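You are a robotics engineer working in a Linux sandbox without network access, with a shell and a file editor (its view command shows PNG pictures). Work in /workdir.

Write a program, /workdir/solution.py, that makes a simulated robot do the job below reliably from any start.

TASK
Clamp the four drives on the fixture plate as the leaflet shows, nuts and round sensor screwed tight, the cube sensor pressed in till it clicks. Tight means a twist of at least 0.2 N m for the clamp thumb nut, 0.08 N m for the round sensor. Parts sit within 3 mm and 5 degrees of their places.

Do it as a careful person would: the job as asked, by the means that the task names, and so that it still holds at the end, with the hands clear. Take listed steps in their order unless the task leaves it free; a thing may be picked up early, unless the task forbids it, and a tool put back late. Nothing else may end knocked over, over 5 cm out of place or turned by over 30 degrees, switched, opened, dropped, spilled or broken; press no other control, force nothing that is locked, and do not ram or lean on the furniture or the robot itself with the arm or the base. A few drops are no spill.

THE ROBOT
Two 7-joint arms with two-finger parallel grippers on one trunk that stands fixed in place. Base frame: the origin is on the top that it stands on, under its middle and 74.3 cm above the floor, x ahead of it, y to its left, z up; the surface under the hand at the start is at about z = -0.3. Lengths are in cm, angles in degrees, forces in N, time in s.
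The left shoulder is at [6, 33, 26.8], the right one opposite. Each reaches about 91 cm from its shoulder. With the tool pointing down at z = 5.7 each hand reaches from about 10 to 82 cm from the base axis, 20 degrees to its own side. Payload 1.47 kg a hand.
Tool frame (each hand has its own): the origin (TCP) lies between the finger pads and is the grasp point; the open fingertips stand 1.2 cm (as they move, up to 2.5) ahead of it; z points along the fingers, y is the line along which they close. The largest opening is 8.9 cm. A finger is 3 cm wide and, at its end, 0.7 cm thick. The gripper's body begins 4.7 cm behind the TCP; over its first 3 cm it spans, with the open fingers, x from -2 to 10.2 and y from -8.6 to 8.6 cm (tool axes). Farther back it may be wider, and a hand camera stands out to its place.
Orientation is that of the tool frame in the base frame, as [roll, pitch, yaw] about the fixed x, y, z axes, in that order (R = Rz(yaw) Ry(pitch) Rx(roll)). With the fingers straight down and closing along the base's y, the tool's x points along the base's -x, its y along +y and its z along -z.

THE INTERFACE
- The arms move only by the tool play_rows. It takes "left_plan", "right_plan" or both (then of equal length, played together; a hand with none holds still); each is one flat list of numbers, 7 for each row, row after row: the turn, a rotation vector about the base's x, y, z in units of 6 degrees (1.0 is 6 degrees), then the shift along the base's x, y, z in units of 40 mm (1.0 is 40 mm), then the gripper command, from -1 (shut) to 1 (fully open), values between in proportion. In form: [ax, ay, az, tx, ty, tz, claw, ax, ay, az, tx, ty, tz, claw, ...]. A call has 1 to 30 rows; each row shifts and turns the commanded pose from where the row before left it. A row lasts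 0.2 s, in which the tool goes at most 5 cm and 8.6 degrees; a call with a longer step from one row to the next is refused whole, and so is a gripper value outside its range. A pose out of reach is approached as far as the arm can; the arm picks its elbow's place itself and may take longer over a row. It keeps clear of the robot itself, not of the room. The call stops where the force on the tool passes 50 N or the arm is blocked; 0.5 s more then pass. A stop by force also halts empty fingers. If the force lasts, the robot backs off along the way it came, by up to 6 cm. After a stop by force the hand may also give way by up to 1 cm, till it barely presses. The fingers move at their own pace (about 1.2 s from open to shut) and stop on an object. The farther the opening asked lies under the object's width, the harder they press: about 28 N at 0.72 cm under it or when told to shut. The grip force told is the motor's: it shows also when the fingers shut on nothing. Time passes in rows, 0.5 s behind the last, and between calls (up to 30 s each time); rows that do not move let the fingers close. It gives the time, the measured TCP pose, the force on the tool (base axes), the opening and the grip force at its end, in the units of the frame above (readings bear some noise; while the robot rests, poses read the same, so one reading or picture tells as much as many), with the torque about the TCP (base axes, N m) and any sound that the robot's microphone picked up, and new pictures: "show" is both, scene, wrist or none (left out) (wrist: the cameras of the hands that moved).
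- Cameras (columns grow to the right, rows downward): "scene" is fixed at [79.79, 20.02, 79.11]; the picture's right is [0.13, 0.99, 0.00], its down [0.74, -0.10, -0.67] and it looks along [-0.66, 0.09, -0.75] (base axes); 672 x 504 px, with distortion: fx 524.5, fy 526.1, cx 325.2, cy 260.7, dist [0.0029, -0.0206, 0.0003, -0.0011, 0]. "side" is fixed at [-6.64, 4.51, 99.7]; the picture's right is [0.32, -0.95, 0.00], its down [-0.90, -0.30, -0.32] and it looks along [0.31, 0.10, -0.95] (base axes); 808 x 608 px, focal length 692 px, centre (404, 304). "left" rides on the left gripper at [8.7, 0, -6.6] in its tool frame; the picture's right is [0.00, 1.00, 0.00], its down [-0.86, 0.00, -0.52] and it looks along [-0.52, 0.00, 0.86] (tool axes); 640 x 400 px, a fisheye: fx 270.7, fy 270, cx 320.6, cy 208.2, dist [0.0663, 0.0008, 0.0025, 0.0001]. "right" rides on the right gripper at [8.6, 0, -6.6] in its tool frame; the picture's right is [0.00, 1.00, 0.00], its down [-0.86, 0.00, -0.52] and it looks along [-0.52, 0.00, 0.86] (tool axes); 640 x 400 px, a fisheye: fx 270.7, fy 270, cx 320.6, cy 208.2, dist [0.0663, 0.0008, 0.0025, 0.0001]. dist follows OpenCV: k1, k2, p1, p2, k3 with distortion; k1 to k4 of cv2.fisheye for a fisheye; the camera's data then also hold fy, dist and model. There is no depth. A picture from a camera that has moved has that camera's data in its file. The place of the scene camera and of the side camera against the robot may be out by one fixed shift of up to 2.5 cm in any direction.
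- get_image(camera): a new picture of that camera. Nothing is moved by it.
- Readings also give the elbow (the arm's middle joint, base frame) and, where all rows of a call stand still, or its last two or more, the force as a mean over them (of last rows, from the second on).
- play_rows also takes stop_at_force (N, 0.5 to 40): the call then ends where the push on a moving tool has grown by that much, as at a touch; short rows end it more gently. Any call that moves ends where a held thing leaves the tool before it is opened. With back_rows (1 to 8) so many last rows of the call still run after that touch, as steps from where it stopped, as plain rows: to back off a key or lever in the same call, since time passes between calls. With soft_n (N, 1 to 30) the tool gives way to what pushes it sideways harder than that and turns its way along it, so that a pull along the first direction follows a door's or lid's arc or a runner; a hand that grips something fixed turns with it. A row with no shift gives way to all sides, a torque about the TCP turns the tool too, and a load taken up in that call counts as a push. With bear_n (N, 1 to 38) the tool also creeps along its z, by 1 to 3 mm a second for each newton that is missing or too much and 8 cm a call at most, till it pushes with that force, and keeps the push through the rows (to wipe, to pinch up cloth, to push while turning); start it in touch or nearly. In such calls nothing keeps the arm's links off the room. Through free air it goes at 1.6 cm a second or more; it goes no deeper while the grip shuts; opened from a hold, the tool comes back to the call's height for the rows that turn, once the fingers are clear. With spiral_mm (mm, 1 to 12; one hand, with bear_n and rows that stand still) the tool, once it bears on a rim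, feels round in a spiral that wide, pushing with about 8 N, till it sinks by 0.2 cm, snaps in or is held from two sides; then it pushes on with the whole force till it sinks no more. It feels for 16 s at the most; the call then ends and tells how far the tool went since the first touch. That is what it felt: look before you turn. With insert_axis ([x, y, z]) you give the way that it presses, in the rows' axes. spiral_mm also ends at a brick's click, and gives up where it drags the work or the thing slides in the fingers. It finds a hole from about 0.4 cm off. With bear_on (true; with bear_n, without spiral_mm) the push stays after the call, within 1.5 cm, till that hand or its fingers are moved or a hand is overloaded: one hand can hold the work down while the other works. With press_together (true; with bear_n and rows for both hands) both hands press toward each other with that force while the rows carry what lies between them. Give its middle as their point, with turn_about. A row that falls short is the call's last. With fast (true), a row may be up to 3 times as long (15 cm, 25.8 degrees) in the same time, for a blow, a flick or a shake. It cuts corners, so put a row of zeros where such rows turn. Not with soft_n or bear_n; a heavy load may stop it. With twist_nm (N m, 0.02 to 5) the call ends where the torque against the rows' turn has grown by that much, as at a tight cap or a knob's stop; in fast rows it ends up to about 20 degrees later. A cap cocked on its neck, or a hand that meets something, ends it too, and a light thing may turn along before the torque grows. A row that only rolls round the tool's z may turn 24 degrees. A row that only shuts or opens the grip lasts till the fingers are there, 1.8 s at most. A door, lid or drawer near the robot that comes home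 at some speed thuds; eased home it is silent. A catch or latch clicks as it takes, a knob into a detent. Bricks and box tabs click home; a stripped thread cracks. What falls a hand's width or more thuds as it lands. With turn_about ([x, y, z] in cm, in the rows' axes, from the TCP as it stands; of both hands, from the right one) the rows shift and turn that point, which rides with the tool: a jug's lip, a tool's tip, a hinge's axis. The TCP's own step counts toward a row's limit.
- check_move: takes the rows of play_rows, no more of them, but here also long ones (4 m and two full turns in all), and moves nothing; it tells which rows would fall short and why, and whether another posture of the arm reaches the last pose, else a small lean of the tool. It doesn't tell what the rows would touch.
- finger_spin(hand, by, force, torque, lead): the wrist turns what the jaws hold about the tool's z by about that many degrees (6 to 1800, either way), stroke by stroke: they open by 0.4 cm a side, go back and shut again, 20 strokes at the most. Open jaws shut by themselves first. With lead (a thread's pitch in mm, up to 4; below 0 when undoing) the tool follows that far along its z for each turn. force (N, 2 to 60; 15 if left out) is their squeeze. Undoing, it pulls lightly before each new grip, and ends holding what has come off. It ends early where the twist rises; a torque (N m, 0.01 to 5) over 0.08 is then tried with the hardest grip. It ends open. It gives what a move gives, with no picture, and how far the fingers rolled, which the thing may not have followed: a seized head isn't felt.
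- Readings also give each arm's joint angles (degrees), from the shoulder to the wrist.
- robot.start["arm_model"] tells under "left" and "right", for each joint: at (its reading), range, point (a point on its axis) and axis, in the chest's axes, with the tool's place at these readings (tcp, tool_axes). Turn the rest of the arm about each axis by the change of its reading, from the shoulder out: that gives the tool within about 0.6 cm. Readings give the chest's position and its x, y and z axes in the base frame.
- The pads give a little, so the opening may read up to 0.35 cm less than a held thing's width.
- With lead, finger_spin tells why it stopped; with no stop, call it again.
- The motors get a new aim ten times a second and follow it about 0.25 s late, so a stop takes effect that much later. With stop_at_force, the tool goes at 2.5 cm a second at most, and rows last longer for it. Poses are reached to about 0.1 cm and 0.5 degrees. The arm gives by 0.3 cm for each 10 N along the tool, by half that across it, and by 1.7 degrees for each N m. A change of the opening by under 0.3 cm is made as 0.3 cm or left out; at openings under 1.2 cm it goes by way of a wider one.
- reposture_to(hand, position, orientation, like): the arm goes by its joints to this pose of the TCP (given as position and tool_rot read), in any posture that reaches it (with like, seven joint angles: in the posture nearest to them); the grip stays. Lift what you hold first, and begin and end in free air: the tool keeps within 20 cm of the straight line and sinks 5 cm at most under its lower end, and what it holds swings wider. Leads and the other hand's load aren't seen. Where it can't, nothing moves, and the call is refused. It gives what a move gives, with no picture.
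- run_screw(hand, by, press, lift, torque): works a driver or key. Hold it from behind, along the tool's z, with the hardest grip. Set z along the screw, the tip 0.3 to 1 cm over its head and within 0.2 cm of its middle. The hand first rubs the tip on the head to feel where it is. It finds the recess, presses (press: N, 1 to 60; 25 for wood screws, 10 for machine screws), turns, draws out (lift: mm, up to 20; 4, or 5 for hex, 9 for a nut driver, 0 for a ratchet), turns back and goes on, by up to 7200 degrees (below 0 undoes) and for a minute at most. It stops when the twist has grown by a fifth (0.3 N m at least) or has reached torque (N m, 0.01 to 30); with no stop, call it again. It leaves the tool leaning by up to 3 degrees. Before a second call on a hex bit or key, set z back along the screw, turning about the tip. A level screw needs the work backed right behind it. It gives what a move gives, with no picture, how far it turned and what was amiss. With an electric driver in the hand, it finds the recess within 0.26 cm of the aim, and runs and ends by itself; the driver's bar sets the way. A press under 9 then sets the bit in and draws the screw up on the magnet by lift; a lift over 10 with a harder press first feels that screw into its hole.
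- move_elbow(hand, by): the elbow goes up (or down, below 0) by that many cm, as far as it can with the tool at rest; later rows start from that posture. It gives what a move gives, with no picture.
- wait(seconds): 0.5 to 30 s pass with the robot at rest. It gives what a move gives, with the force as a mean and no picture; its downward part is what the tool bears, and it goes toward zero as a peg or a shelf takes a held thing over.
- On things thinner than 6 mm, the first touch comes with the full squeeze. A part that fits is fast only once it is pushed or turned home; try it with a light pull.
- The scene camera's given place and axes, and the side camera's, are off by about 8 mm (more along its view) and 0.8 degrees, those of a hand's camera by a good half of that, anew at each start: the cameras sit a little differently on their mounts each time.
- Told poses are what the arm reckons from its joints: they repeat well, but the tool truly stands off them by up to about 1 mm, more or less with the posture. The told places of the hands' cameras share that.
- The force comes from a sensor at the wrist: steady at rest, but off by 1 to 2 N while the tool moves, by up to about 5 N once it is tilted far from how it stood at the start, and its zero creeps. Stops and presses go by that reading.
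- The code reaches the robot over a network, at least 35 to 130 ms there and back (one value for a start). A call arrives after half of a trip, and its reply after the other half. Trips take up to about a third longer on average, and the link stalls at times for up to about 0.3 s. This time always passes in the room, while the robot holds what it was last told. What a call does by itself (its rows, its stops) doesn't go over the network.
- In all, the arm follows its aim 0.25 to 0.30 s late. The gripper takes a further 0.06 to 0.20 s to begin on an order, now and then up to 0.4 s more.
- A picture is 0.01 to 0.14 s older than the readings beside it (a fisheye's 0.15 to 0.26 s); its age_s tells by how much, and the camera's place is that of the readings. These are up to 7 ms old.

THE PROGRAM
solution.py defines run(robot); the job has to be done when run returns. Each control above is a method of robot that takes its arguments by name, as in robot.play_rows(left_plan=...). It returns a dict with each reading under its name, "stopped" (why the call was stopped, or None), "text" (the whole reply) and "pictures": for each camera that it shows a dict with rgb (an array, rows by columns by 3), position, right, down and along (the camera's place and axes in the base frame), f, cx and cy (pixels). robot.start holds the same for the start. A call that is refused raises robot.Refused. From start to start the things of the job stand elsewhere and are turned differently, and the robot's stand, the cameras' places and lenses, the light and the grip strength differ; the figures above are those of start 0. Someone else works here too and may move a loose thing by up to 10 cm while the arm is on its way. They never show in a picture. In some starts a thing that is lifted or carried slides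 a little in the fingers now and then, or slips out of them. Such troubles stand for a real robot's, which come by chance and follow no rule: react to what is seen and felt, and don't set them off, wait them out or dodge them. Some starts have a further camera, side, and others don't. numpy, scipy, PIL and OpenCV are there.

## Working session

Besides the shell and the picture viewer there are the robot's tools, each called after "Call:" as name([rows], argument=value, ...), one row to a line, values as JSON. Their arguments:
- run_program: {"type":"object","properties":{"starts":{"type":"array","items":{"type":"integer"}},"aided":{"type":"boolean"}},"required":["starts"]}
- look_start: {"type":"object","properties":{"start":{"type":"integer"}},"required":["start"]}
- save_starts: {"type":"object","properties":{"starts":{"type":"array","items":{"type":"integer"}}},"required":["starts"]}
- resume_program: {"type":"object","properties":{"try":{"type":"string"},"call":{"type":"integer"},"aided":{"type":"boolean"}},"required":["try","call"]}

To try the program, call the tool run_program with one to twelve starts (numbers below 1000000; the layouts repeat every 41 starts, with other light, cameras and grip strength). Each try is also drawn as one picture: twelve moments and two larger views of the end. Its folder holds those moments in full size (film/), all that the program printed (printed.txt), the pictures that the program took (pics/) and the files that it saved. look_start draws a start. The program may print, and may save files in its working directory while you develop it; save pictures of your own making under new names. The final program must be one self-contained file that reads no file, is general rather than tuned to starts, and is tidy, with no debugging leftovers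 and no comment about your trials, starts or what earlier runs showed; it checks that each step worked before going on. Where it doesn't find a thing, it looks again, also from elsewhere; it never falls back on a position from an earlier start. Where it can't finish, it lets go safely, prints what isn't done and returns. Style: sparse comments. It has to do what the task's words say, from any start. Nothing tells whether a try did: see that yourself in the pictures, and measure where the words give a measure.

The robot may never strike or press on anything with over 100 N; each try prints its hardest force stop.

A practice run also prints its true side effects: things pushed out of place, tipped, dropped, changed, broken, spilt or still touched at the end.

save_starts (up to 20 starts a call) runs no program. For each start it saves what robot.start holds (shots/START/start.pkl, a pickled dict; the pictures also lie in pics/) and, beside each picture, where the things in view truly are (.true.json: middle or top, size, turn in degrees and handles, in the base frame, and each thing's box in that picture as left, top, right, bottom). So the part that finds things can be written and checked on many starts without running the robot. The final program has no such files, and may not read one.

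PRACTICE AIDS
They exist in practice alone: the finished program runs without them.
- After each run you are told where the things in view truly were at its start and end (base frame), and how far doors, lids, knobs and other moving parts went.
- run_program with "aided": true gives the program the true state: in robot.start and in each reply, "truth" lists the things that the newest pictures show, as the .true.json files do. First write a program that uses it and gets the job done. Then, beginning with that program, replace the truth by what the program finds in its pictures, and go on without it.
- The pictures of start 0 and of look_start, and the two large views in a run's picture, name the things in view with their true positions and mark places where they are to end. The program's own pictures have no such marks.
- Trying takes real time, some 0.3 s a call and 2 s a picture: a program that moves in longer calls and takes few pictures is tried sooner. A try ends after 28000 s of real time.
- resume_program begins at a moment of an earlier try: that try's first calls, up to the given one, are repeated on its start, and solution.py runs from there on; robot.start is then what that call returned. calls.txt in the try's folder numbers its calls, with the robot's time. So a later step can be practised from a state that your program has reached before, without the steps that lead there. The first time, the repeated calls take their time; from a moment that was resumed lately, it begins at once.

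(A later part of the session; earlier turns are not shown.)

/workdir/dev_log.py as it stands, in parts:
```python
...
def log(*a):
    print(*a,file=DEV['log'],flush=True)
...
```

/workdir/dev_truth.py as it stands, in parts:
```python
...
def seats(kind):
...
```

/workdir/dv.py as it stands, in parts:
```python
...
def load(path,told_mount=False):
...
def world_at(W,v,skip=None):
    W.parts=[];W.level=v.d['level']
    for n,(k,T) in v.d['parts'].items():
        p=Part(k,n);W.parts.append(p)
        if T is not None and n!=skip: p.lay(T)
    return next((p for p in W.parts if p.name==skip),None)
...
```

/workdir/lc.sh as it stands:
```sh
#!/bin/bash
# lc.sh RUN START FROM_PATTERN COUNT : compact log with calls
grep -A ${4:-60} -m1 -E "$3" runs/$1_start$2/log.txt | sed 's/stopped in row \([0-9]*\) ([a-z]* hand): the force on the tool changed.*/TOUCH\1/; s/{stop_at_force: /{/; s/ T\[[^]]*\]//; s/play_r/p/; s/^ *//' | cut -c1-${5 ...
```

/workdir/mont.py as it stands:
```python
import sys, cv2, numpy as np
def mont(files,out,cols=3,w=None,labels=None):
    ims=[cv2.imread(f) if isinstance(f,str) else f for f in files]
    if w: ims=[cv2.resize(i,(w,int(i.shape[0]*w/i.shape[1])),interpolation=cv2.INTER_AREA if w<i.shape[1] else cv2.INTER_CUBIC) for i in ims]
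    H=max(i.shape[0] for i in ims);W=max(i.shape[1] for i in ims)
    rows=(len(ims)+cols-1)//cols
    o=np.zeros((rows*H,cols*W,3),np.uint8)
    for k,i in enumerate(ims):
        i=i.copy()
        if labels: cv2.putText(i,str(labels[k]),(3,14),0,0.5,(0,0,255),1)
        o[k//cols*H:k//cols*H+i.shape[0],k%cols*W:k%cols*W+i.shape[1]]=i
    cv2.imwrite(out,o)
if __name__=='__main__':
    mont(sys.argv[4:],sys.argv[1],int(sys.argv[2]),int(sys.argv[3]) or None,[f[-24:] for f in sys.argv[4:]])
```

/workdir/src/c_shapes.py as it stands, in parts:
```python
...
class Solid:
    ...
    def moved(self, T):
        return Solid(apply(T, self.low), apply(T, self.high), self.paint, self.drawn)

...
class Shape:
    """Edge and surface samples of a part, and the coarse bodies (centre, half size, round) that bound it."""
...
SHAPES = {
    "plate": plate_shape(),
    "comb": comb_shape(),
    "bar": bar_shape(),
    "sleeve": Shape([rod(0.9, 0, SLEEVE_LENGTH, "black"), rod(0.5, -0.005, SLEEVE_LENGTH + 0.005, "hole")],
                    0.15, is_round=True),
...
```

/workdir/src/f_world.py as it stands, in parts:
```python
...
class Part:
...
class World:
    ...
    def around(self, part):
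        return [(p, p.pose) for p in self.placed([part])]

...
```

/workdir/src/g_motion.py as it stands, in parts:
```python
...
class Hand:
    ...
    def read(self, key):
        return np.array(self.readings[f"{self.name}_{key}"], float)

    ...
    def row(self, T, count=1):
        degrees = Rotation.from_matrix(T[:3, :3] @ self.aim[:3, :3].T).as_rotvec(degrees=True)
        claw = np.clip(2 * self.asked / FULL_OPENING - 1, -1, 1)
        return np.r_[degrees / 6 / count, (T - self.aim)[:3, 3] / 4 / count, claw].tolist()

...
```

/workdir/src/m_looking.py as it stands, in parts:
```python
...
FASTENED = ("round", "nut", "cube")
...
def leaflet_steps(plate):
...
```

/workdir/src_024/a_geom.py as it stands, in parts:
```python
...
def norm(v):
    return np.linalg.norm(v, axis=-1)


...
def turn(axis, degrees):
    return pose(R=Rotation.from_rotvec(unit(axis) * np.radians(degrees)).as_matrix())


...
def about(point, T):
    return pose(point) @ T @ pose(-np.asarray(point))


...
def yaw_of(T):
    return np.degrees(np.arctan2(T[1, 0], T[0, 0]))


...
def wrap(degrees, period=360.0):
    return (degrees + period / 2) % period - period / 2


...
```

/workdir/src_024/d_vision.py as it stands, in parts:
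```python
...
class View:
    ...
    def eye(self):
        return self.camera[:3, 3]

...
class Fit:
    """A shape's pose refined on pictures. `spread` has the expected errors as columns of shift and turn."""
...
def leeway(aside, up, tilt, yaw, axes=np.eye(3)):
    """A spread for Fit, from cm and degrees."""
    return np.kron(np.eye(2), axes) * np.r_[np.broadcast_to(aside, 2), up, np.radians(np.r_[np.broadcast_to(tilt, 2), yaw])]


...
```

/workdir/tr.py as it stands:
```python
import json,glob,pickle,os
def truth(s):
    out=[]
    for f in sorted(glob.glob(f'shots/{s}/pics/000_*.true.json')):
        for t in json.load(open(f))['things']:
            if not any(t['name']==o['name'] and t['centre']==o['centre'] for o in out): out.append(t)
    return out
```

```bash
cd /workdir && ./lc.sh 025 23 "STEP green drive" 110 200 | grep -v repost | grep -v "{10}\|{8}" | cut -c1-170 | head -52; cat src/c_shapes.py | sed -n '1,143p;156,246p'
```

```text
STEP green drive call 279 t 551.2
PLAN green drive sweep 0 ('left', 'cost 2.1', 'open 1.35', 'seat', array([29.15, 20.72,  1.36])) 1s
#280 552.6 l p1  p[29.22,23.35,15.68] r[179.9,13.7,3.8] F[-0.2,0.8,0.6] w1.31/0.0  
fit v46 green drive 1 0.25 e0.87 p0.99 s0.86 n71 moved [-0.03 -0.04 -0.  ] off[-0.03 -0.05 -0.04] yaw-0.3 tilt0.0/0
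#285 561.3 l p19 {5.0} p[30.59,42.95,11.34] r[179.8,15.0,8.5] F[0.2,0.0,0.6] w1.31/0.1  
fit v47 green drive 1 0.25 e0.82 p0.96 s0.79 n95 moved [0.07 0.02 0.  ] off[ 0.04 -0.03 -0.04] yaw-0.3 tilt0.0/0
fit v47 green drive 2 0.08 e0.84 p0.98 s0.83 n166 moved [-0.01 -0.   -0.  ] off[ 0.04 -0.03 -0.04] yaw-0.3 tilt0.0/0
#288 565.0 l p9 {5.0} p[30.7,42.96,7.39] r[179.8,15.0,8.5] F[0.1,0.1,0.8] w1.31/0.0  
#289 566.2 l p1  p[30.69,42.97,7.38] r[179.8,15.0,8.5] F[0.2,0.4,0.6] w0.72/28.5  
#290 567.9 l p5 {38} p[30.7,42.93,9.93] r[179.8,15.0,8.5] F[0.0,0.2,0.2] w0.68/28.2  
#291 569.9 l p7  p[30.7,42.89,20.9] r[179.8,15.0,8.5] F[-0.1,0.5,0.1] w0.68/27.9  
fit v48 fixture plate 1 0.2 e0.63 p0.79 s0.50 n223 moved [-0.01  0.01  0.  ] off[-0.03  0.03 -0.01] yaw-0.0 tilt0.0/0
load v48 close e0.66 n84 wide e0.69  by [-0.08 -0.02 -0.01] 0.1 off[-0.01  0.03  0.07] yaw0.0 tilt0.0/0
#296 578.4 l p18 {5.0} p[29.71,20.75,11.85] r[180.0,15.0,4.0] F[0.1,0.5,0.4] w0.68/28.1  
load v49 close e0.55 n84 wide e0.59 SLID by [ 0.05  0.01 -0.19] 0.6 off[0.06 0.05 0.21] yaw0.1 tilt0.6/0
fit v49 fixture plate 2 0.12 e0.57 p0.72 s0.41 n499 moved [-0.01 -0.02  0.01] off[-0.04  0.01 -0.  ] yaw-0.0 tilt0.0/0
offer [29.54 20.73  8.7 ]
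#300 583.4 l p13 {4} p[29.54,20.78,9.36] r[-180.0,14.4,4.0] F[-0.4,0.2,1.4] w0.68/28.1  TOUCH11
#301 584.6 l p3 {9} p[29.59,20.78,9.32] r[180.0,14.9,4.0] F[-0.6,0.4,2.1] w0.68/27.7  TOUCH3
#302 585.9 l p3 {12} p[29.57,20.75,9.32] r[180.0,14.7,3.9] F[0.3,0.3,1.6] w0.68/28.0  TOUCH3
#303 587.2 l p3 {15} p[29.58,20.76,9.32] r[-179.9,14.7,3.9] F[0.2,0.6,1.7] w0.68/28.1  TOUCH3
#306 590.5 l p6 {4} p[29.55,20.66,9.34] r[-180.0,14.6,3.9] F[-0.4,0.4,1.6] w0.68/27.8  TOUCH4
#307 591.6 l p3 {9} p[29.57,20.65,9.34] r[-180.0,14.6,3.9] F[0.0,-0.1,1.9] w0.68/27.7  TOUCH3
#308 592.9 l p3 {12} p[29.57,20.65,9.34] r[-180.0,14.6,3.9] F[0.1,0.4,1.6] w0.68/27.5  TOUCH3
#309 594.2 l p3 {15} p[29.58,20.64,9.34] r[-180.0,14.6,3.9] F[-0.1,0.2,1.7] w0.68/28.0  TOUCH3
#312 597.7 l p6 {7} p[29.52,20.71,9.36] r[179.9,14.4,4.0] F[1.7,-0.1,1.7] w0.68/28.3  TOUCH5
#313 599.0 l p3 {9} p[29.52,20.73,9.36] r[179.9,14.4,3.9] F[1.8,-0.3,1.8] w0.68/28.1  TOUCH3
#314 600.2 l p3 {12} p[29.5,20.71,9.38] r[-180.0,14.3,3.9] F[2.4,1.0,2.2] w0.68/27.6  TOUCH3
#315 601.6 l p3 {15} p[29.53,20.73,9.36] r[179.9,14.5,3.9] F[1.8,0.3,1.8] w0.68/27.6  TOUCH3
#318 605.2 l p6 {7} p[29.64,20.68,9.31] r[-180.0,14.6,3.9] F[-0.6,0.4,1.5] w0.68/27.9  TOUCH5
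#319 606.4 l p3 {9} p[29.65,20.7,9.31] r[-180.0,14.6,3.9] F[0.1,0.5,1.8] w0.68/27.6  TOUCH3
#320 607.7 l p3 {12} p[29.65,20.72,9.31] r[-180.0,14.5,3.9] F[0.7,0.3,1.2] w0.68/28.2  TOUCH3
#321 609.0 l p3 {15} p[29.67,20.72,9.31] r[-180.0,14.6,3.9] F[0.1,0.8,1.3] w0.68/28.6  TOUCH3
#324 612.5 l p6 {7} p[29.53,20.87,9.33] r[180.0,14.5,3.9] F[0.3,0.2,1.7] w0.68/27.9  TOUCH4
#325 613.7 l p3 {9} p[29.54,20.86,9.33] r[180.0,14.5,3.9] F[-0.2,0.6,1.4] w0.68/28.2  TOUCH3
#326 615.0 l p3 {12} p[29.54,20.86,9.33] r[180.0,14.5,3.9] F[-0.2,0.5,2.0] w0.68/28.1  TOUCH3
#327 616.4 l p3 {15} p[29.55,20.86,9.33] r[180.0,14.5,3.9] F[-0.3,0.8,2.1] w0.68/27.7  TOUCH3
#330 619.8 l p6 {7} p[29.7,20.81,9.33] r[-180.0,14.5,3.9] F[-0.2,0.5,1.4] w0.68/27.8  TOUCH5
#331 621.0 l p3 {9} p[29.69,20.83,9.33] r[-180.0,14.5,3.9] F[0.2,1.0,1.2] w0.68/27.5  TOUCH3
#332 622.2 l p3 {12} p[29.71,20.83,9.33] r[-180.0,14.5,3.9] F[0.5,0.7,1.5] w0.68/27.9  TOUCH3
#333 623.5 l p3 {15} p[29.73,20.83,9.33] r[-180.0,14.5,3.9] F[0.6,0.7,1.5] w0.68/27.4  TOUCH3
#336 627.1 l p6 {7} p[29.5,20.69,9.36] r[180.0,14.2,3.9] F[2.5,1.5,1.1] w0.68/27.9  TOUCH5
#337 628.3 l p3 {9} p[29.5,20.7,9.35] r[-179.9,14.2,3.9] F[2.5,1.1,1.3] w0.68/28.1  TOUCH3
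#338 629.6 l p3 {12} p[29.5,20.69,9.35] r[180.0,14.2,3.9] F[2.6,0.9,1.8] w0.68/27.7  TOUCH3
#339 631.0 l p3 {15} p[29.51,20.68,9.35] r[180.0,14.2,3.9] F[2.4,1.3,2.2] w0.68/28.0  TOUCH3
#342 634.3 l p6 {7} p[29.42,20.77,9.39] r[-180.0,13.8,3.9] F[2.8,0.7,1.6] w0.68/28.0  TOUCH4
#343 635.6 l p3 {9} p[29.45,20.76,9.37] r[180.0,14.0,3.9] F[2.4,0.9,2.7] w0.68/27.8  TOUCH3
#344 637.0 l p3 {12} p[29.47,20.75,9.35] r[180.0,14.1,3.9] F[2.8,1.3,2.5] w0.68/28.7  TOUCH3
#345 638.4 l p3 {15} p[29.49,20.74,9.37] r[180.0,14.1,3.9] F[2.9,1.3,2.5] w0.68/27.6  TOUCH3
#348 641.7 l p6 {7} p[29.39,20.77,9.41] r[179.9,13.6,4.0] F[2.9,0.2,0.7] w0.68/27.8  TOUCH4
#349 643.0 l p4 {9} p[29.46,20.73,9.4] r[-180.0,13.9,3.9] F[3.3,0.8,0.2] w0.68/28.0  TOUCH3
#350 644.4 l p3 {12} p[29.53,20.74,9.33] r[-180.0,14.4,3.9] F[0.5,0.9,2.3] w0.68/27.8  TOUCH3
from b_arm import *  #dev


# ---------------------------------------------------------------- shapes of the parts

class Solid:
    """A convex piece between two polygons with equally many corners."""

    def __init__(self, low, high, paint, drawn="all"):
        self.low, self.high = low, high = np.asarray(low, float), np.asarray(high, float)
        self.paint, self.drawn = paint, drawn
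        self.centre = np.r_[low, high].mean(0)
        self.radius = norm(np.r_[low, high] - self.centre).max()
        lid = np.cross(low[1] - low[0], low[2] - low[1])
        normals = unit(np.r_[np.cross(np.roll(low, -1, 0) - low, high - low), [lid, lid]])
        points = np.r_[low, low[:1], high[:1]]
        self.normals = normals * np.sign(((points - self.centre) * normals).sum(1))[:, None]
        self.levels = (self.normals * points).sum(1)

    def moved(self, T):
        return Solid(apply(T, self.low), apply(T, self.high), self.paint, self.drawn)

    def holds(self, P):
        return (P @ self.normals.T <= self.levels).all(1)

    def hides(self, P, eye, margin=0.0):
        sight, away = eye - P, eye - self.centre
        hidden = (sight @ away) ** 2 > (sight ** 2).sum(1) * (away @ away - (self.radius + 2 * margin) ** 2)
        if not hidden.any():
            return hidden
        room, rate = self.levels + margin - 0.01 - P[hidden] @ self.normals.T, sight[hidden] @ self.normals.T + 1e-9
        enter = np.where(rate < 0, room / rate, 0).max(1, initial=0)
        leave = np.where(rate > 0, room / rate, 1).min(1, initial=1)
        hidden[hidden] = enter < leave
        return hidden

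    def edges(self):
        n, N = len(self.low), self.normals
        for i in range(n if self.drawn else 0):
            yield self.high[i], self.high[(i + 1) % n], N[i], N[-1]
            if self.drawn != "top":
                yield self.low[i], self.high[i], N[i], N[(i - 1) % n]
            if self.drawn == "all":
                yield self.low[i], self.low[(i + 1) % n], N[i], N[-2]

    def skin(self, spacing):
        """Scattered points of the surface and their normals."""
        a, b, c, d = self.low, np.roll(self.low, -1, 0), np.roll(self.high, -1, 0), self.high
        triangles = np.concatenate([np.stack(np.broadcast_arrays(*t), 1)
                                    for t in ((a, b, c), (a, c, d), (a, b, a.mean(0)), (c, d, d.mean(0)))])
        normals = np.r_[self.normals[:-2], self.normals[:-2], np.repeat(self.normals[-2:], len(a), 0)]
        area = np.cumsum(norm(np.cross(triangles[:, 1] - triangles[:, 0], triangles[:, 2] - triangles[:, 0]))) / 2
        index = np.searchsorted(area, np.arange(0, area[-1], spacing ** 2))
        shares = np.random.default_rng(0).dirichlet([1, 1, 1], len(index))
        return np.einsum("nk,nkj->nj", shares, triangles[index]), normals[index]


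def prism(outline, z0, z1, paint, drawn="all"):
    outline = np.asarray(outline, float)
    return Solid(*(np.c_[outline, np.full(len(outline), z)] for z in (z0, z1)), paint, drawn)


def block(x0, x1, y0, y1, z0, z1, paint, drawn="all"):
    return prism([(x0, y0), (x1, y0), (x1, y1), (x0, y1)], z0, z1, paint, drawn)


def rod(radius, z0, z1, paint, drawn="all", at=(0, 0), sides=32):
    angles = np.arange(sides) * 2 * np.pi / sides
    return prism(radius * np.c_[np.cos(angles), np.sin(angles)] + at, z0, z1, paint, drawn)


def rail(axis, start, end, profile, paint):
    """A profile drawn out along x (axis 0) or y (axis 1)."""
    return Solid(*(np.insert(np.array(profile, float), axis, v, 1) for v in (start, end)), paint)


class Shape:
    """Edge and surface samples of a part, and the coarse bodies (centre, half size, round) that bound it."""

    def __init__(self, solids, spacing, bodies=None, is_round=False):
        self.solids, self.spacing, self.is_round = solids, spacing, is_round
        self.corners = np.concatenate([np.r_[s.low, s.high] for s in solids])
        low, high = self.corners.min(0), self.corners.max(0)
        self.centre, self.half = (low + high) / 2, (high - low) / 2
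        self.bodies = bodies or [(self.centre, self.half, is_round)]
        rows, paints, skins, skin_paints = [], [], [], []
        for solid in solids:
            others = [s for s in solids if s is not solid]
            for a, b, n1, n2 in solid.edges():
                count = max(1, round(norm(b - a) / spacing))
                P = a + np.outer((np.arange(count) + 0.5) / count, b - a)
                P = P[~self.seam(P, n1, n2, [s for s in others if s.paint == solid.paint])]
                rows += [(*p, *((b - a) / count), *n1, *n2) for p in P]
                paints += [solid.paint] * len(P)
            P, N = solid.skin(1.6 * spacing)
            bare = ~np.any([s.holds(P + 0.004 * N) for s in others] + [np.zeros(len(P), bool)], 0)
            skins.append(np.c_[P, N][bare])
            skin_paints += [solid.paint] * bare.sum()
        self.points, self.steps, self.n1, self.n2 = np.split(np.array(rows), 4, 1)
        self.smooth = (self.n1 * self.n2).sum(1) > 0.9
        self.skin, self.skin_normals = np.split(np.concatenate(skins), 2, 1)
        self.paints, self.skin_paints = np.array(paints), np.array(skin_paints)

    @staticmethod
    def seam(P, n1, n2, others):
        """Where a face runs on flush into another piece, so that no edge shows."""
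        def inside(offset):
            return np.any([s.holds(P + 0.02 * offset) for s in others] + [np.zeros(len(P), bool)], 0)
        return (inside(n1 - n2) | inside(n2 - n1)) & ~inside(n1 + n2)

    def hides(self, P, eye):
        hidden = np.zeros(len(P), bool)
        near = norm(np.cross(unit(eye - P), self.centre - P)) < norm(self.half)
        if near.any():
            hidden[near] = np.any([s.hides(P[near], eye) for s in self.solids], 0)
        return hidden


PLATE_TOP, STUD_X, STUD_TOP, COLLAR_TOP = 1.2, 7.2, 11.25, 1.5
BOSS, BOSS_TOP, BOSS_STUD_TOP = (7.4, -5.2), 2.4, 2.9
POCKET_Y, POCKET_FLOOR, RIM_TOP = 4.8, 1.3, 1.6
SLOTS, SLOT_FLOOR = (-3.9, -1.3, 1.3, 3.9), 0.8
SLEEVE_SEAT, SLEEVE_LENGTH, BAR_THICKNESS, CLIP_TOP = 1.78, 7.32, 1.2, 1.6
RACK_FLOOR, BOARD_TOP, PEGS = 0.6, 0.6, ((-2.8, 6.2), (2.8, 6.2))
# The leaflet's order, toward the round sensor.
DRIVES = ("red", "yellow", "blue", "green")


def plate_shape():
    solids = [block(-9, 9, -6.8, 6.8, 0, PLATE_TOP - 0.06, "pale", "top"), rod(1.0, PLATE_TOP, BOSS_TOP, "steel", at=BOSS),
              rod(0.25, BOSS_TOP, BOSS_STUD_TOP, "steel", "", BOSS, 8)]
    bodies = [((0, 0, RIM_TOP / 2), (9, 6.8, RIM_TOP / 2), False), ((*BOSS, BOSS_TOP / 2), (1, 1, BOSS_TOP / 2), True)]
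    for side in (-1, 1):
        at = (side * STUD_X, 0)
        solids += [rod(1.25, PLATE_TOP, COLLAR_TOP, "steel", at=at), rod(0.4, COLLAR_TOP, STUD_TOP, "steel", "upper", at)]
        bodies.append(((*at, STUD_TOP / 2), (0.4, 0.4, STUD_TOP / 2), True))
        for axis, length, inner in ((0, 5.75, 1.05), (1, 1.45, 5.35)):
            profile = np.array([(0, PLATE_TOP), (0.4, PLATE_TOP), (0.4, RIM_TOP), (0.15, RIM_TOP), (0, RIM_TOP - 0.15)])
            wall = rail(axis, -length, length, profile + [inner, 0], "steel")
            solids += [wall.moved(flat(0, side * POCKET_Y, 0, yaw)) for yaw in (0, 180)]
    return Shape(solids, 0.25, bodies)


def bar_shape():
    top = BAR_THICKNESS
    wall = rail(0, -1.13, 1.13, [(0.83, top + 0.02), (1.13, top + 0.02), (1.13, CLIP_TOP), (0.83, CLIP_TOP)], "dark")
    return Shape([block(-8.6, 8.6, -1.5, 1.5, top - 0.03, top, "pale", "top"),
                  block(-8.6, 8.6, -1.5, 1.5, 0, top - 0.03, "steel", "")]
                 + [rod(0.5, top, top + 0.005, "hole", "top", (x, 0)) for x in (-STUD_X, STUD_X)]
                 + [wall.moved(turn(Z, yaw)) for yaw in (0, 90, 180, 270)], 0.2,
                 [((0, 0, top / 2), (8.6, 1.5, top / 2), False), ((0, 0, CLIP_TOP / 2), (1.13, 1.13, CLIP_TOP / 2), False)])


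def drive_shape(paint):
    return Shape([block(-0.34, 0.34, -5, 5, 0, 7, paint), block(-0.348, -0.34, -2.8, 2.8, 1.7, 5, "label", ""),
                  block(-0.22, 0.22, 5, 5.008, 0.8, 5.2, "hole", "")], 0.25)


SHAPES = {
    "plate": plate_shape(),
    "comb": comb_shape(),
    "bar": bar_shape(),
    "sleeve": Shape([rod(0.9, 0, SLEEVE_LENGTH, "black"), rod(0.5, -0.005, SLEEVE_LENGTH + 0.005, "hole")],
                    0.15, is_round=True),
    "nut": Shape([rod(0.8, 0, 0.7, "brass"), rod(1.33, 0.7, 1.9, "brass"), rod(0.44, -0.005, 1.905, "hole")],
                 0.12, is_round=True),
    "round": Shape([rod(0.93, 0, 0.8, "olive", sides=6), rod(0.8, 0.8, 2.5, "steel"), rod(0.81, 1.25, 2.15, "maroon"),
                    Solid(rod(0.8, 2.5, 2.6, "steel").low, rod(0.7, 2.5, 2.6, "steel").high, "steel", "top"),
                    rod(0.28, 2.6, 3.1, "olive", sides=16)], 0.1, is_round=True),
    "cube": Shape([block(-0.785, 0.785, -0.785, 0.785, 0, 1.585, "purple"), rod(0.26, 1.6, 2.2, "olive", sides=16)], 0.1),
    "board": Shape([block(-5, 5, -9, 9, 0, BOARD_TOP, "dark")], 0.4,
                   [((0, 0, BOARD_TOP / 2), (5, 9, BOARD_TOP / 2), False)] + [((*p, 1.1), (0.4, 0.4, 1.1), True) for p in PEGS]),
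    "rack": Shape([block(-5.5, 5.5, -6, 6, 0, RACK_FLOOR, "dark"), block(-4.75, 4.75, -5.5, 5.5, RACK_FLOOR, 2.4, "dark", "")],
                  0.4, [((0, 0, 0.3), (5.5, 6, 0.3), False), ((0, 0, 1.2), (4.75, 5.5, 1.2), False)]),
    **{colour: drive_shape("brass" if colour == "yellow" else colour) for colour in DRIVES},
}
# What the two holders come stocked with.
STOCK = {
    "rack": [(colour, shift(x, 0, RACK_FLOOR)) for colour, x in zip(("yellow", "green", "red", "blue"), SLOTS)],
    "board": [("sleeve", shift(*peg, BOARD_TOP)) for peg in PEGS],
}
SHAPES.update({f"full {holder}": Shape(SHAPES[holder].solids + [s.moved(T) for kind, T in stock for s in SHAPES[kind].solids], 0.35)
               for holder, stock in STOCK.items()})
BOSS_SHAPE = Shape(SHAPES["plate"].solids[1:3], 0.12)

FULL_OPENING = 8.9


def tip_reach(opening):
    """How far the fingertips stand ahead of the TCP; they swing forward as they close."""
    return np.sqrt(5.5 ** 2 - (opening / 2 - 0.9) ** 2) - 3.07


def finger_solids(opening):
    y, z = opening / 2, tip_reach(opening)
    finger = [block(-1.5, 1.5, y, y + 0.7, z - 3.8, z, "dark"), block(-1.3, 1.3, y + 0.7, y + 1.35, z - 4.5, z - 1.2, "dark", ""),
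              block(-1.9, 1.9, y - 0.3, y + 6, z - 8, z - 3.7, "dark", "")]
    return finger + [s.moved(turn(Z, 180)) for s in finger]


def pads_shape(opening):
    """The fingertips, of which only the silhouette shows."""
    y, z = opening / 2, tip_reach(opening)
    finger = [block(-1.42, 1.42, y, y + 0.2, z - 3.2, z - 0.15, "dark", "upper"),
              block(-1.47, 1.47, y + 0.2, y + 0.7, z - 1.1, z - 0.11, "dark", "upper"),
              block(-1.47, 1.47, y + 0.2, y + 1.3, z - 4, z - 1.1, "dark", "")]
    shape = Shape(finger + [s.moved(turn(Z, 180)) for s in finger], 0.1)
    shape.smooth[:] = True
    return shape


def shell(low, high, spacing):
    """Points on the faces of a box."""
    axes = [np.linspace(a, b, int(np.ceil((b - a) / spacing)) + 1) for a, b in zip(low, high)]
    P = np.stack(np.meshgrid(*axes), -1).reshape(-1, 3)
    return P[(np.isclose(P, low) | np.isclose(P, high)).any(1)]


@functools.lru_cache(None)
def hand_points(openings):
    """Points on the fingers, and on the rest of the hand, in the tool frame."""
    fingers, links = [], []
    for opening in openings:
        y, z = opening / 2, tip_reach(opening)
        fingers += [shell((-1.45, y, z - 3.8), (1.45, y + 0.7, z - 0.03), 0.7),
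                    shell((-1.3, y + 1.35, z - 4.5), (1.3, y + 1.35, z - 1.2), 0.7)]
        links += [shell((-1.5, y + out, z - back), (1.5, y + out, z - back), 0.75)
                  for out, back in ((1.8, 4.5), (2.4, 5.1), (3, 5.7), (3.7, 6), (4.4, 6.3), (5.1, 6.5), (5.1, 7.5))]
    fingers, links = np.concatenate(fingers), np.concatenate(links)
    wrist = shell((-4.3, -5, -16), (3.6, 5, -9), 1.3)
    rest = [links, links * [1, -1, 1], shell((-2.2, -5.3, -8), (2.2, 5.3, -4.7), 1.1),
            wrist[norm(wrist[:, :2]) < 5.6], shell((7, -1.6, -10), (10.5, 1.6, -6), 1.1),
            shell((-5.9, -1.6, -12.2), (-3.5, 1.6, -8.1), 1.2), np.linspace((3.5, 0, -11), (7, 0, -8.5), 5)]
    return np.r_[fingers, fingers * [1, -1, 1]], np.concatenate(rest)
```

```bash
cd /workdir && export OMP_NUM_THREADS=1 && cat > t42.py <<'E'
from dv import *
plate=Part('plate','p');steps=leaflet_steps(plate);comp={};sol=list(SHAPES['plate'].solids);built=[]
for s in steps:
    t=time.time();comp[s.part.name]=(Shape(sol,.25),list(built))
    if s.part.kind not in FASTENED: sol=sol+[x.moved(s.seats[0]) for x in s.part.shape.solids];built.append(s.part.name)
print('build %.1fs'%(time.time()-t))
res={}
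for path in sys.argv[1:]:
    W,H,V=load(path,True)
    for i in range(len(V)-1):
        a,b=V[i],V[i+1]
        if not(a.d['load'] and a.d['load']==b.d['load'] and a.tool[2,3]>b.tool[2,3]+.3 and norm((a.tool-b.tool)[:2,3])<2): continue
        n=a.d['load']
        if n in('round sensor','first comb'): continue
        T0=a.d['parts']['fixture plate'][1]
        if norm((b.tool-T0)[:2,3])>9: continue
        tt=[t for t in b.d['truth'] if t['name']=='fixture plate']
        if not tt: continue
        p=world_at(W,a,'fixture plate');row=[]
        for shape,skip in ((p.shape,[]),comp[n]):
            T=T0
            for vs,asd in (([a],.2),([a,b],.12)):
                oth=[(q,A) for q,A in W.around(p) if q.name not in skip]+[vs[-1].load]
                f=Fit(vs,shape,T,leeway(asd,.005,.02,50*asd/9),oth);T=f.pose
            row+=[*(T[:2,3]-tt[0]['centre'][:2]),wrap(yaw_of(T)-tt[0]['yaw'],180),f.edges,f.paint,f.evidence]
        res.setdefault(n.split()[-1],[]).append(row)
        if max(norm(np.array(row[:2])),norm(np.array(row[6:8])))>.22: print(path,n,np.round(row,2))
for k,r in res.items():
    r=np.array(r);print(k,len(r))
    for o in (0,6): print('   err rms %.3f max %.3f yaw %.2f e %.2f/%.2f p %.2f/%.2f n %.0f'%(np.sqrt((r[:,o:o+2]**2).sum(1).mean()),norm(r[:,o:o+2]).max(),r[:,o+2].std(),r[:,o+3].mean(),r[:,o+3].min(),r[:,o+4].mean(),r[:,o+4].min(),r[:,o+5].min()))
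E
(timeout 560 python3 t42.py runs/025_start{25,23,21,12,5,9} > /tmp/o1 &  timeout 560 python3 t42.py runs/024_start{3,4,13,14,19,20} > /tmp/o2; wait); cat /tmp/o1 /tmp/o2
```

```text
build 0.3s
runs/025_start25 clamp bar [  0.    -0.37   0.3    0.51   0.99 145.42   0.08  -0.13   0.54   0.5    0.9  812.2 ]
runs/025_start5 first thumb nut [   0.34   -0.04    0.41    0.7     0.99  224.44    0.32   -0.01    0.58    0.65    0.84 1426.21]
comb 6
   err rms 0.109 max 0.153 yaw 0.38 e 0.51/0.44 p 0.94/0.92 n 426
   err rms 0.123 max 0.208 yaw 0.45 e 0.53/0.48 p 0.94/0.92 n 733
drive 24
   err rms 0.087 max 0.164 yaw 0.32 e 0.56/0.46 p 0.88/0.67 n 374
   err rms 0.087 max 0.149 yaw 0.30 e 0.54/0.46 p 0.89/0.76 n 852
sleeve 12
   err rms 0.127 max 0.188 yaw 0.29 e 0.65/0.52 p 0.79/0.57 n 234
   err rms 0.130 max 0.200 yaw 0.35 e 0.60/0.52 p 0.78/0.71 n 512
bar 7
   err rms 0.180 max 0.373 yaw 0.59 e 0.56/0.51 p 0.97/0.82 n 145
   err rms 0.112 max 0.153 yaw 0.46 e 0.50/0.44 p 0.81/0.70 n 679
nut 12
   err rms 0.157 max 0.339 yaw 0.43 e 0.65/0.53 p 0.79/0.53 n 149
   err rms 0.122 max 0.324 yaw 0.36 e 0.57/0.52 p 0.81/0.66 n 835
sensor 6
   err rms 0.057 max 0.099 yaw 0.19 e 0.61/0.57 p 0.87/0.73 n 206
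   err rms 0.074 max 0.100 yaw 0.32 e 0.58/0.49 p 0.83/0.75 n 1074
build 0.3s
runs/024_start3 second thumb nut [   0.24    0.05   -0.76    0.72    0.54  167.56    0.02    0.12    0.01    0.62    0.74 1365.34]
runs/024_start4 second thumb nut [  -0.28    0.01   -0.19    0.77    0.66  165.97   -0.06   -0.01   -0.46    0.63    0.8  1383.11]
runs/024_start13 second thumb nut [  -0.1    -0.21   -0.07    0.53    0.66  190.62   -0.04   -0.01    0.54    0.53    0.85 1543.57]
runs/024_start14 second thumb nut [  -0.02    0.23    0.34    0.44    0.53  184.19   -0.07    0.01    0.09    0.52    0.88 1450.23]
runs/024_start19 second thumb nut [  -0.24    0.05    0.3     0.67    0.7   167.36    0.07    0.08   -0.45    0.61    0.82 1061.42]
runs/024_start20 first thumb nut [   0.25    0.04   -0.03    0.59    0.68  205.77    0.06    0.08   -0.35    0.5     0.81 1558.17]
runs/024_start20 second thumb nut [  -0.25    0.06    0.86    0.73    0.6   189.59    0.01    0.08    0.48    0.55    0.81 1469.79]
comb 7
   err rms 0.115 max 0.183 yaw 0.26 e 0.54/0.47 p 0.97/0.91 n 417
   err rms 0.125 max 0.197 yaw 0.28 e 0.58/0.50 p 0.97/0.93 n 739
drive 24
   err rms 0.099 max 0.172 yaw 0.37 e 0.54/0.48 p 0.87/0.66 n 381
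   err rms 0.092 max 0.136 yaw 0.32 e 0.54/0.49 p 0.88/0.76 n 1097
sleeve 12
   err rms 0.099 max 0.161 yaw 0.26 e 0.68/0.57 p 0.80/0.58 n 214
   err rms 0.093 max 0.139 yaw 0.37 e 0.61/0.52 p 0.79/0.69 n 502
bar 7
   err rms 0.095 max 0.137 yaw 0.39 e 0.60/0.55 p 0.83/0.15 n 150
   err rms 0.088 max 0.125 yaw 0.46 e 0.51/0.45 p 0.76/0.53 n 689
nut 13
   err rms 0.204 max 0.277 yaw 0.40 e 0.61/0.41 p 0.69/0.53 n 166
   err rms 0.087 max 0.139 yaw 0.38 e 0.57/0.49 p 0.82/0.71 n 861
sensor 6
   err rms 0.123 max 0.216 yaw 0.35 e 0.62/0.51 p 0.87/0.76 n 204
   err rms 0.115 max 0.171 yaw 0.30 e 0.60/0.54 p 0.82/0.78 n 1064
```

```bash
cd /workdir && export OMP_NUM_THREADS=1 && cat ed.py && cat > t43.py <<'E'
from dv import *
import re
# doubles of loose parts in circle views
for path in sys.argv[1:]:
    L=open(path+'/log.txt').read();seen=set()
    W,H,V=load(path,True)
    for m in re.finditer(r'fit v(\d+) (\w+ (?:thumb nut|comb)|clamp bar) 4 0.25 e(0\.[4-9]\d)',L):
        i,n=int(m[1]),m[2]
        if (i,n) in seen or i+1>=len(V) or len([1 for x in seen if x[1]==n])>1: continue
        seen.add((i,n));p=world_at(W,V[i+1],n);T=V[i+1].d['parts'][n][1]
        if T is None: continue
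        o=''
        for D in (np.eye(4),turn(Y,180))+((turn(Z,180),turn(X,180)) if p.kind=='comb' else ()):
            s=4/p.shape.half.max();f=Fit(V[i-3:i+1],p.shape,T@about(p.shape.centre,D),leeway(.12,.12,s,s),W.around(p));o+=' | e%.2f p%.2f n%3.0f t%4.0f m%4.0f'%(f.edges,f.paint,f.evidence,f.total,(f.edges-.25)*f.evidence)
        print(path[5:],n[:12],o)
E
timeout 560 python3 t43.py runs/025_start{8,11,12,17,21,22,24} runs/024_start{13,14,15,19} runs/022_start{3,6} | sort -k3,3
```

```text
def sub(p,a,b):
    import glob
    p=glob.glob(f'src/{p}_*.py')[0] if len(p)==1 else p
    s=open(p).read();assert s.count(a)==1,(p,a,s.count(a));open(p,'w').write(s.replace(a,b))
def cut(p,a,z,b):
    import glob
    p=glob.glob(f'src/{p}_*.py')[0] if len(p)==1 else p
    s=open(p).read();assert s.count(a)==1,(p,a,s.count(a));i=s.index(a);j=s.index(z,i) if z else len(s);open(p,'w').write(s[:i]+b+s[j:])
022_start6 clamp bar  | e0.76 p0.93 n423 t 631 m 216 | e0.87 p0.39 n152 t  88 m  95
022_start6 clamp bar  | e0.77 p0.90 n412 t 620 m 216 | e0.94 p0.80 n144 t  94 m 100
024_start13 clamp bar  | e0.73 p0.88 n449 t 638 m 214 | e0.89 p0.84 n154 t  93 m  99
024_start13 clamp bar  | e0.77 p0.96 n444 t 651 m 229 | e0.88 p0.42 n165 t  97 m 104
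024_start14 clamp bar  | e0.76 p0.90 n488 t 679 m 248 | e0.90 p0.52 n164 t  99 m 106
024_start14 clamp bar  | e0.77 p0.90 n475 t 642 m 248 | e0.90 p0.44 n115 t  71 m  75
024_start19 clamp bar  | e0.81 p0.90 n456 t 674 m 257 | e0.92 p0.86 n150 t  94 m 101
024_start19 clamp bar  | e0.81 p0.94 n449 t 686 m 253 | e0.91 p0.52 n151 t  93 m  99
025_start12 clamp bar  | e0.64 p0.83 n479 t 555 m 186 | e0.87 p0.39 n117 t  68 m  72
025_start22 clamp bar  | e0.73 p0.87 n472 t 651 m 225 | e0.90 p0.37 n141 t  85 m  92
022_start3 first comb  | e0.72 p0.98 n526 t 534 m 246 | e0.56 p0.95 n525 t 435 m 163 | e0.61 p0.96 n380 t 443 m 136 | e0.60 p0.95 n380 t 436 m 133
022_start3 first comb  | e0.72 p0.99 n525 t 536 m 246 | e0.56 p0.95 n524 t 432 m 160 | e0.60 p0.96 n380 t 442 m 134 | e0.60 p0.96 n379 t 437 m 133
022_start6 first comb  | e0.61 p0.99 n468 t 375 m 171 | e0.63 p0.99 n261 t 334 m  99 | e0.40 p0.99 n468 t 275 m  70 | e0.60 p0.99 n283 t 332 m  98
022_start6 second comb  | e0.62 p1.00 n506 t 394 m 185 | e0.65 p1.00 n290 t 359 m 115 | e0.40 p1.00 n483 t 283 m  73 | e0.65 p1.00 n297 t 363 m 119
024_start13 first comb  | e0.58 p1.00 n517 t 371 m 172 | e0.60 p1.00 n286 t 334 m 100 | e0.37 p0.99 n519 t 264 m  62 | e0.55 p1.00 n318 t 326 m  95
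024_start13 second comb  | e0.61 p0.97 n500 t 378 m 181 | e0.64 p0.95 n290 t 336 m 113 | e0.39 p0.95 n509 t 261 m  72 | e0.61 p0.95 n290 t 329 m 103
024_start14 second comb  | e0.68 p1.00 n507 t 416 m 220 | e0.72 p1.00 n259 t 367 m 122 | e0.44 p1.00 n506 t 297 m  95 | e0.70 p1.00 n286 t 366 m 128
025_start12 first comb  | e0.54 p1.00 n584 t 369 m 169 | e0.52 p1.00 n359 t 325 m  95 | e0.36 p1.00 n571 t 263 m  65 | e0.53 p1.00 n342 t 330 m  97
025_start17 second comb  | e0.64 p0.94 n492 t 368 m 192 | e0.63 p0.95 n296 t 318 m 114 | e0.43 p0.93 n490 t 260 m  87 | e0.61 p0.94 n286 t 307 m 102
025_start17 second comb  | e0.69 p0.94 n480 t 385 m 211 | e0.68 p0.93 n290 t 322 m 124 | e0.46 p0.93 n478 t 273 m 100 | e0.64 p0.93 n281 t 309 m 111
025_start22 first comb  | e0.55 p0.96 n483 t 314 m 146 | e0.53 p0.93 n294 t 273 m  83 | e0.36 p0.93 n487 t 213 m  52 | e0.51 p0.94 n300 t 269 m  78
025_start22 first comb  | e0.58 p0.96 n518 t 359 m 170 | e0.57 p0.93 n300 t 311 m  97 | e0.36 p0.91 n515 t 229 m  54 | e0.53 p0.92 n300 t 296 m  85
025_start22 second comb  | e0.55 p0.92 n507 t 355 m 154 | e0.56 p0.93 n328 t 318 m 103 | e0.40 p0.91 n476 t 254 m  70 | e0.62 p0.92 n270 t 326 m  99
025_start8 first comb  | e0.50 p0.97 n325 t 217 m  80 | e0.61 p0.97 n319 t 251 m 114 | e0.44 p0.97 n319 t 198 m  62 | e0.46 p0.97 n325 t 206 m  68
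025_start8 first comb  | e0.52 p0.97 n332 t 222 m  88 | e0.63 p0.96 n326 t 255 m 123 | e0.46 p0.96 n328 t 203 m  70 | e0.48 p0.97 n332 t 210 m  76
025_start8 second comb  | e0.51 p0.93 n540 t 320 m 141 | e0.51 p0.92 n339 t 285 m  87 | e0.35 p0.91 n494 t 217 m  51 | e0.51 p0.92 n297 t 284 m  78
025_start8 second comb  | e0.59 p0.96 n543 t 367 m 183 | e0.56 p0.95 n341 t 306 m 106 | e0.40 p0.93 n499 t 240 m  73 | e0.57 p0.95 n300 t 305 m  96
022_start3 second thumb  | e0.82 p0.94 n107 t 192 m  62 | e0.61 p0.91 n133 t 168 m  48
022_start3 second thumb  | e0.84 p0.93 n108 t 192 m  63 | e0.62 p0.90 n134 t 170 m  50
022_start6 first thumb   | e0.70 p0.89 n115 t 173 m  52 | e0.51 p0.87 n143 t 148 m  38
022_start6 first thumb   | e0.73 p0.90 n115 t 183 m  55 | e0.54 p0.89 n155 t 160 m  44
022_start6 second thumb  | e0.71 p0.90 n114 t 178 m  52 | e0.52 p0.89 n147 t 155 m  40
022_start6 second thumb  | e0.72 p0.88 n115 t 172 m  54 | e0.53 p0.87 n140 t 150 m  40
024_start13 first thumb   | e0.64 p0.75 n109 t 131 m  43 | e0.49 p0.75 n135 t 117 m  32
024_start14 second thumb  | e0.72 p0.92 n119 t 188 m  56 | e0.53 p0.90 n159 t 160 m  44
024_start15 first thumb   | e0.74 p0.79 n100 t 143 m  49 | e0.54 p0.78 n122 t 125 m  35
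024_start15 second thumb  | e0.72 p0.76 n111 t 144 m  52 | e0.52 p0.78 n140 t 128 m  38
024_start15 second thumb  | e0.76 p0.90 n112 t 183 m  57 | e0.56 p0.89 n150 t 162 m  46
024_start19 first thumb   | e0.74 p0.91 n104 t 171 m  51 | e0.56 p0.89 n135 t 154 m  42
024_start19 second thumb  | e0.76 p0.88 n107 t 171 m  55 | e0.57 p0.86 n136 t 153 m  43
025_start12 first thumb   | e0.63 p0.93 n123 t 174 m  47 | e0.25 p0.82 n131 t 100 m   0
025_start17 second thumb  | e0.77 p0.87 n107 t 172 m  55 | e0.58 p0.86 n133 t 154 m  44
025_start21 first thumb   | e0.74 p0.96 n112 t 194 m  55 | e0.55 p0.94 n145 t 170 m  43
025_start22 first thumb   | e0.65 p0.85 n113 t 159 m  45 | e0.47 p0.85 n145 t 138 m  32
```

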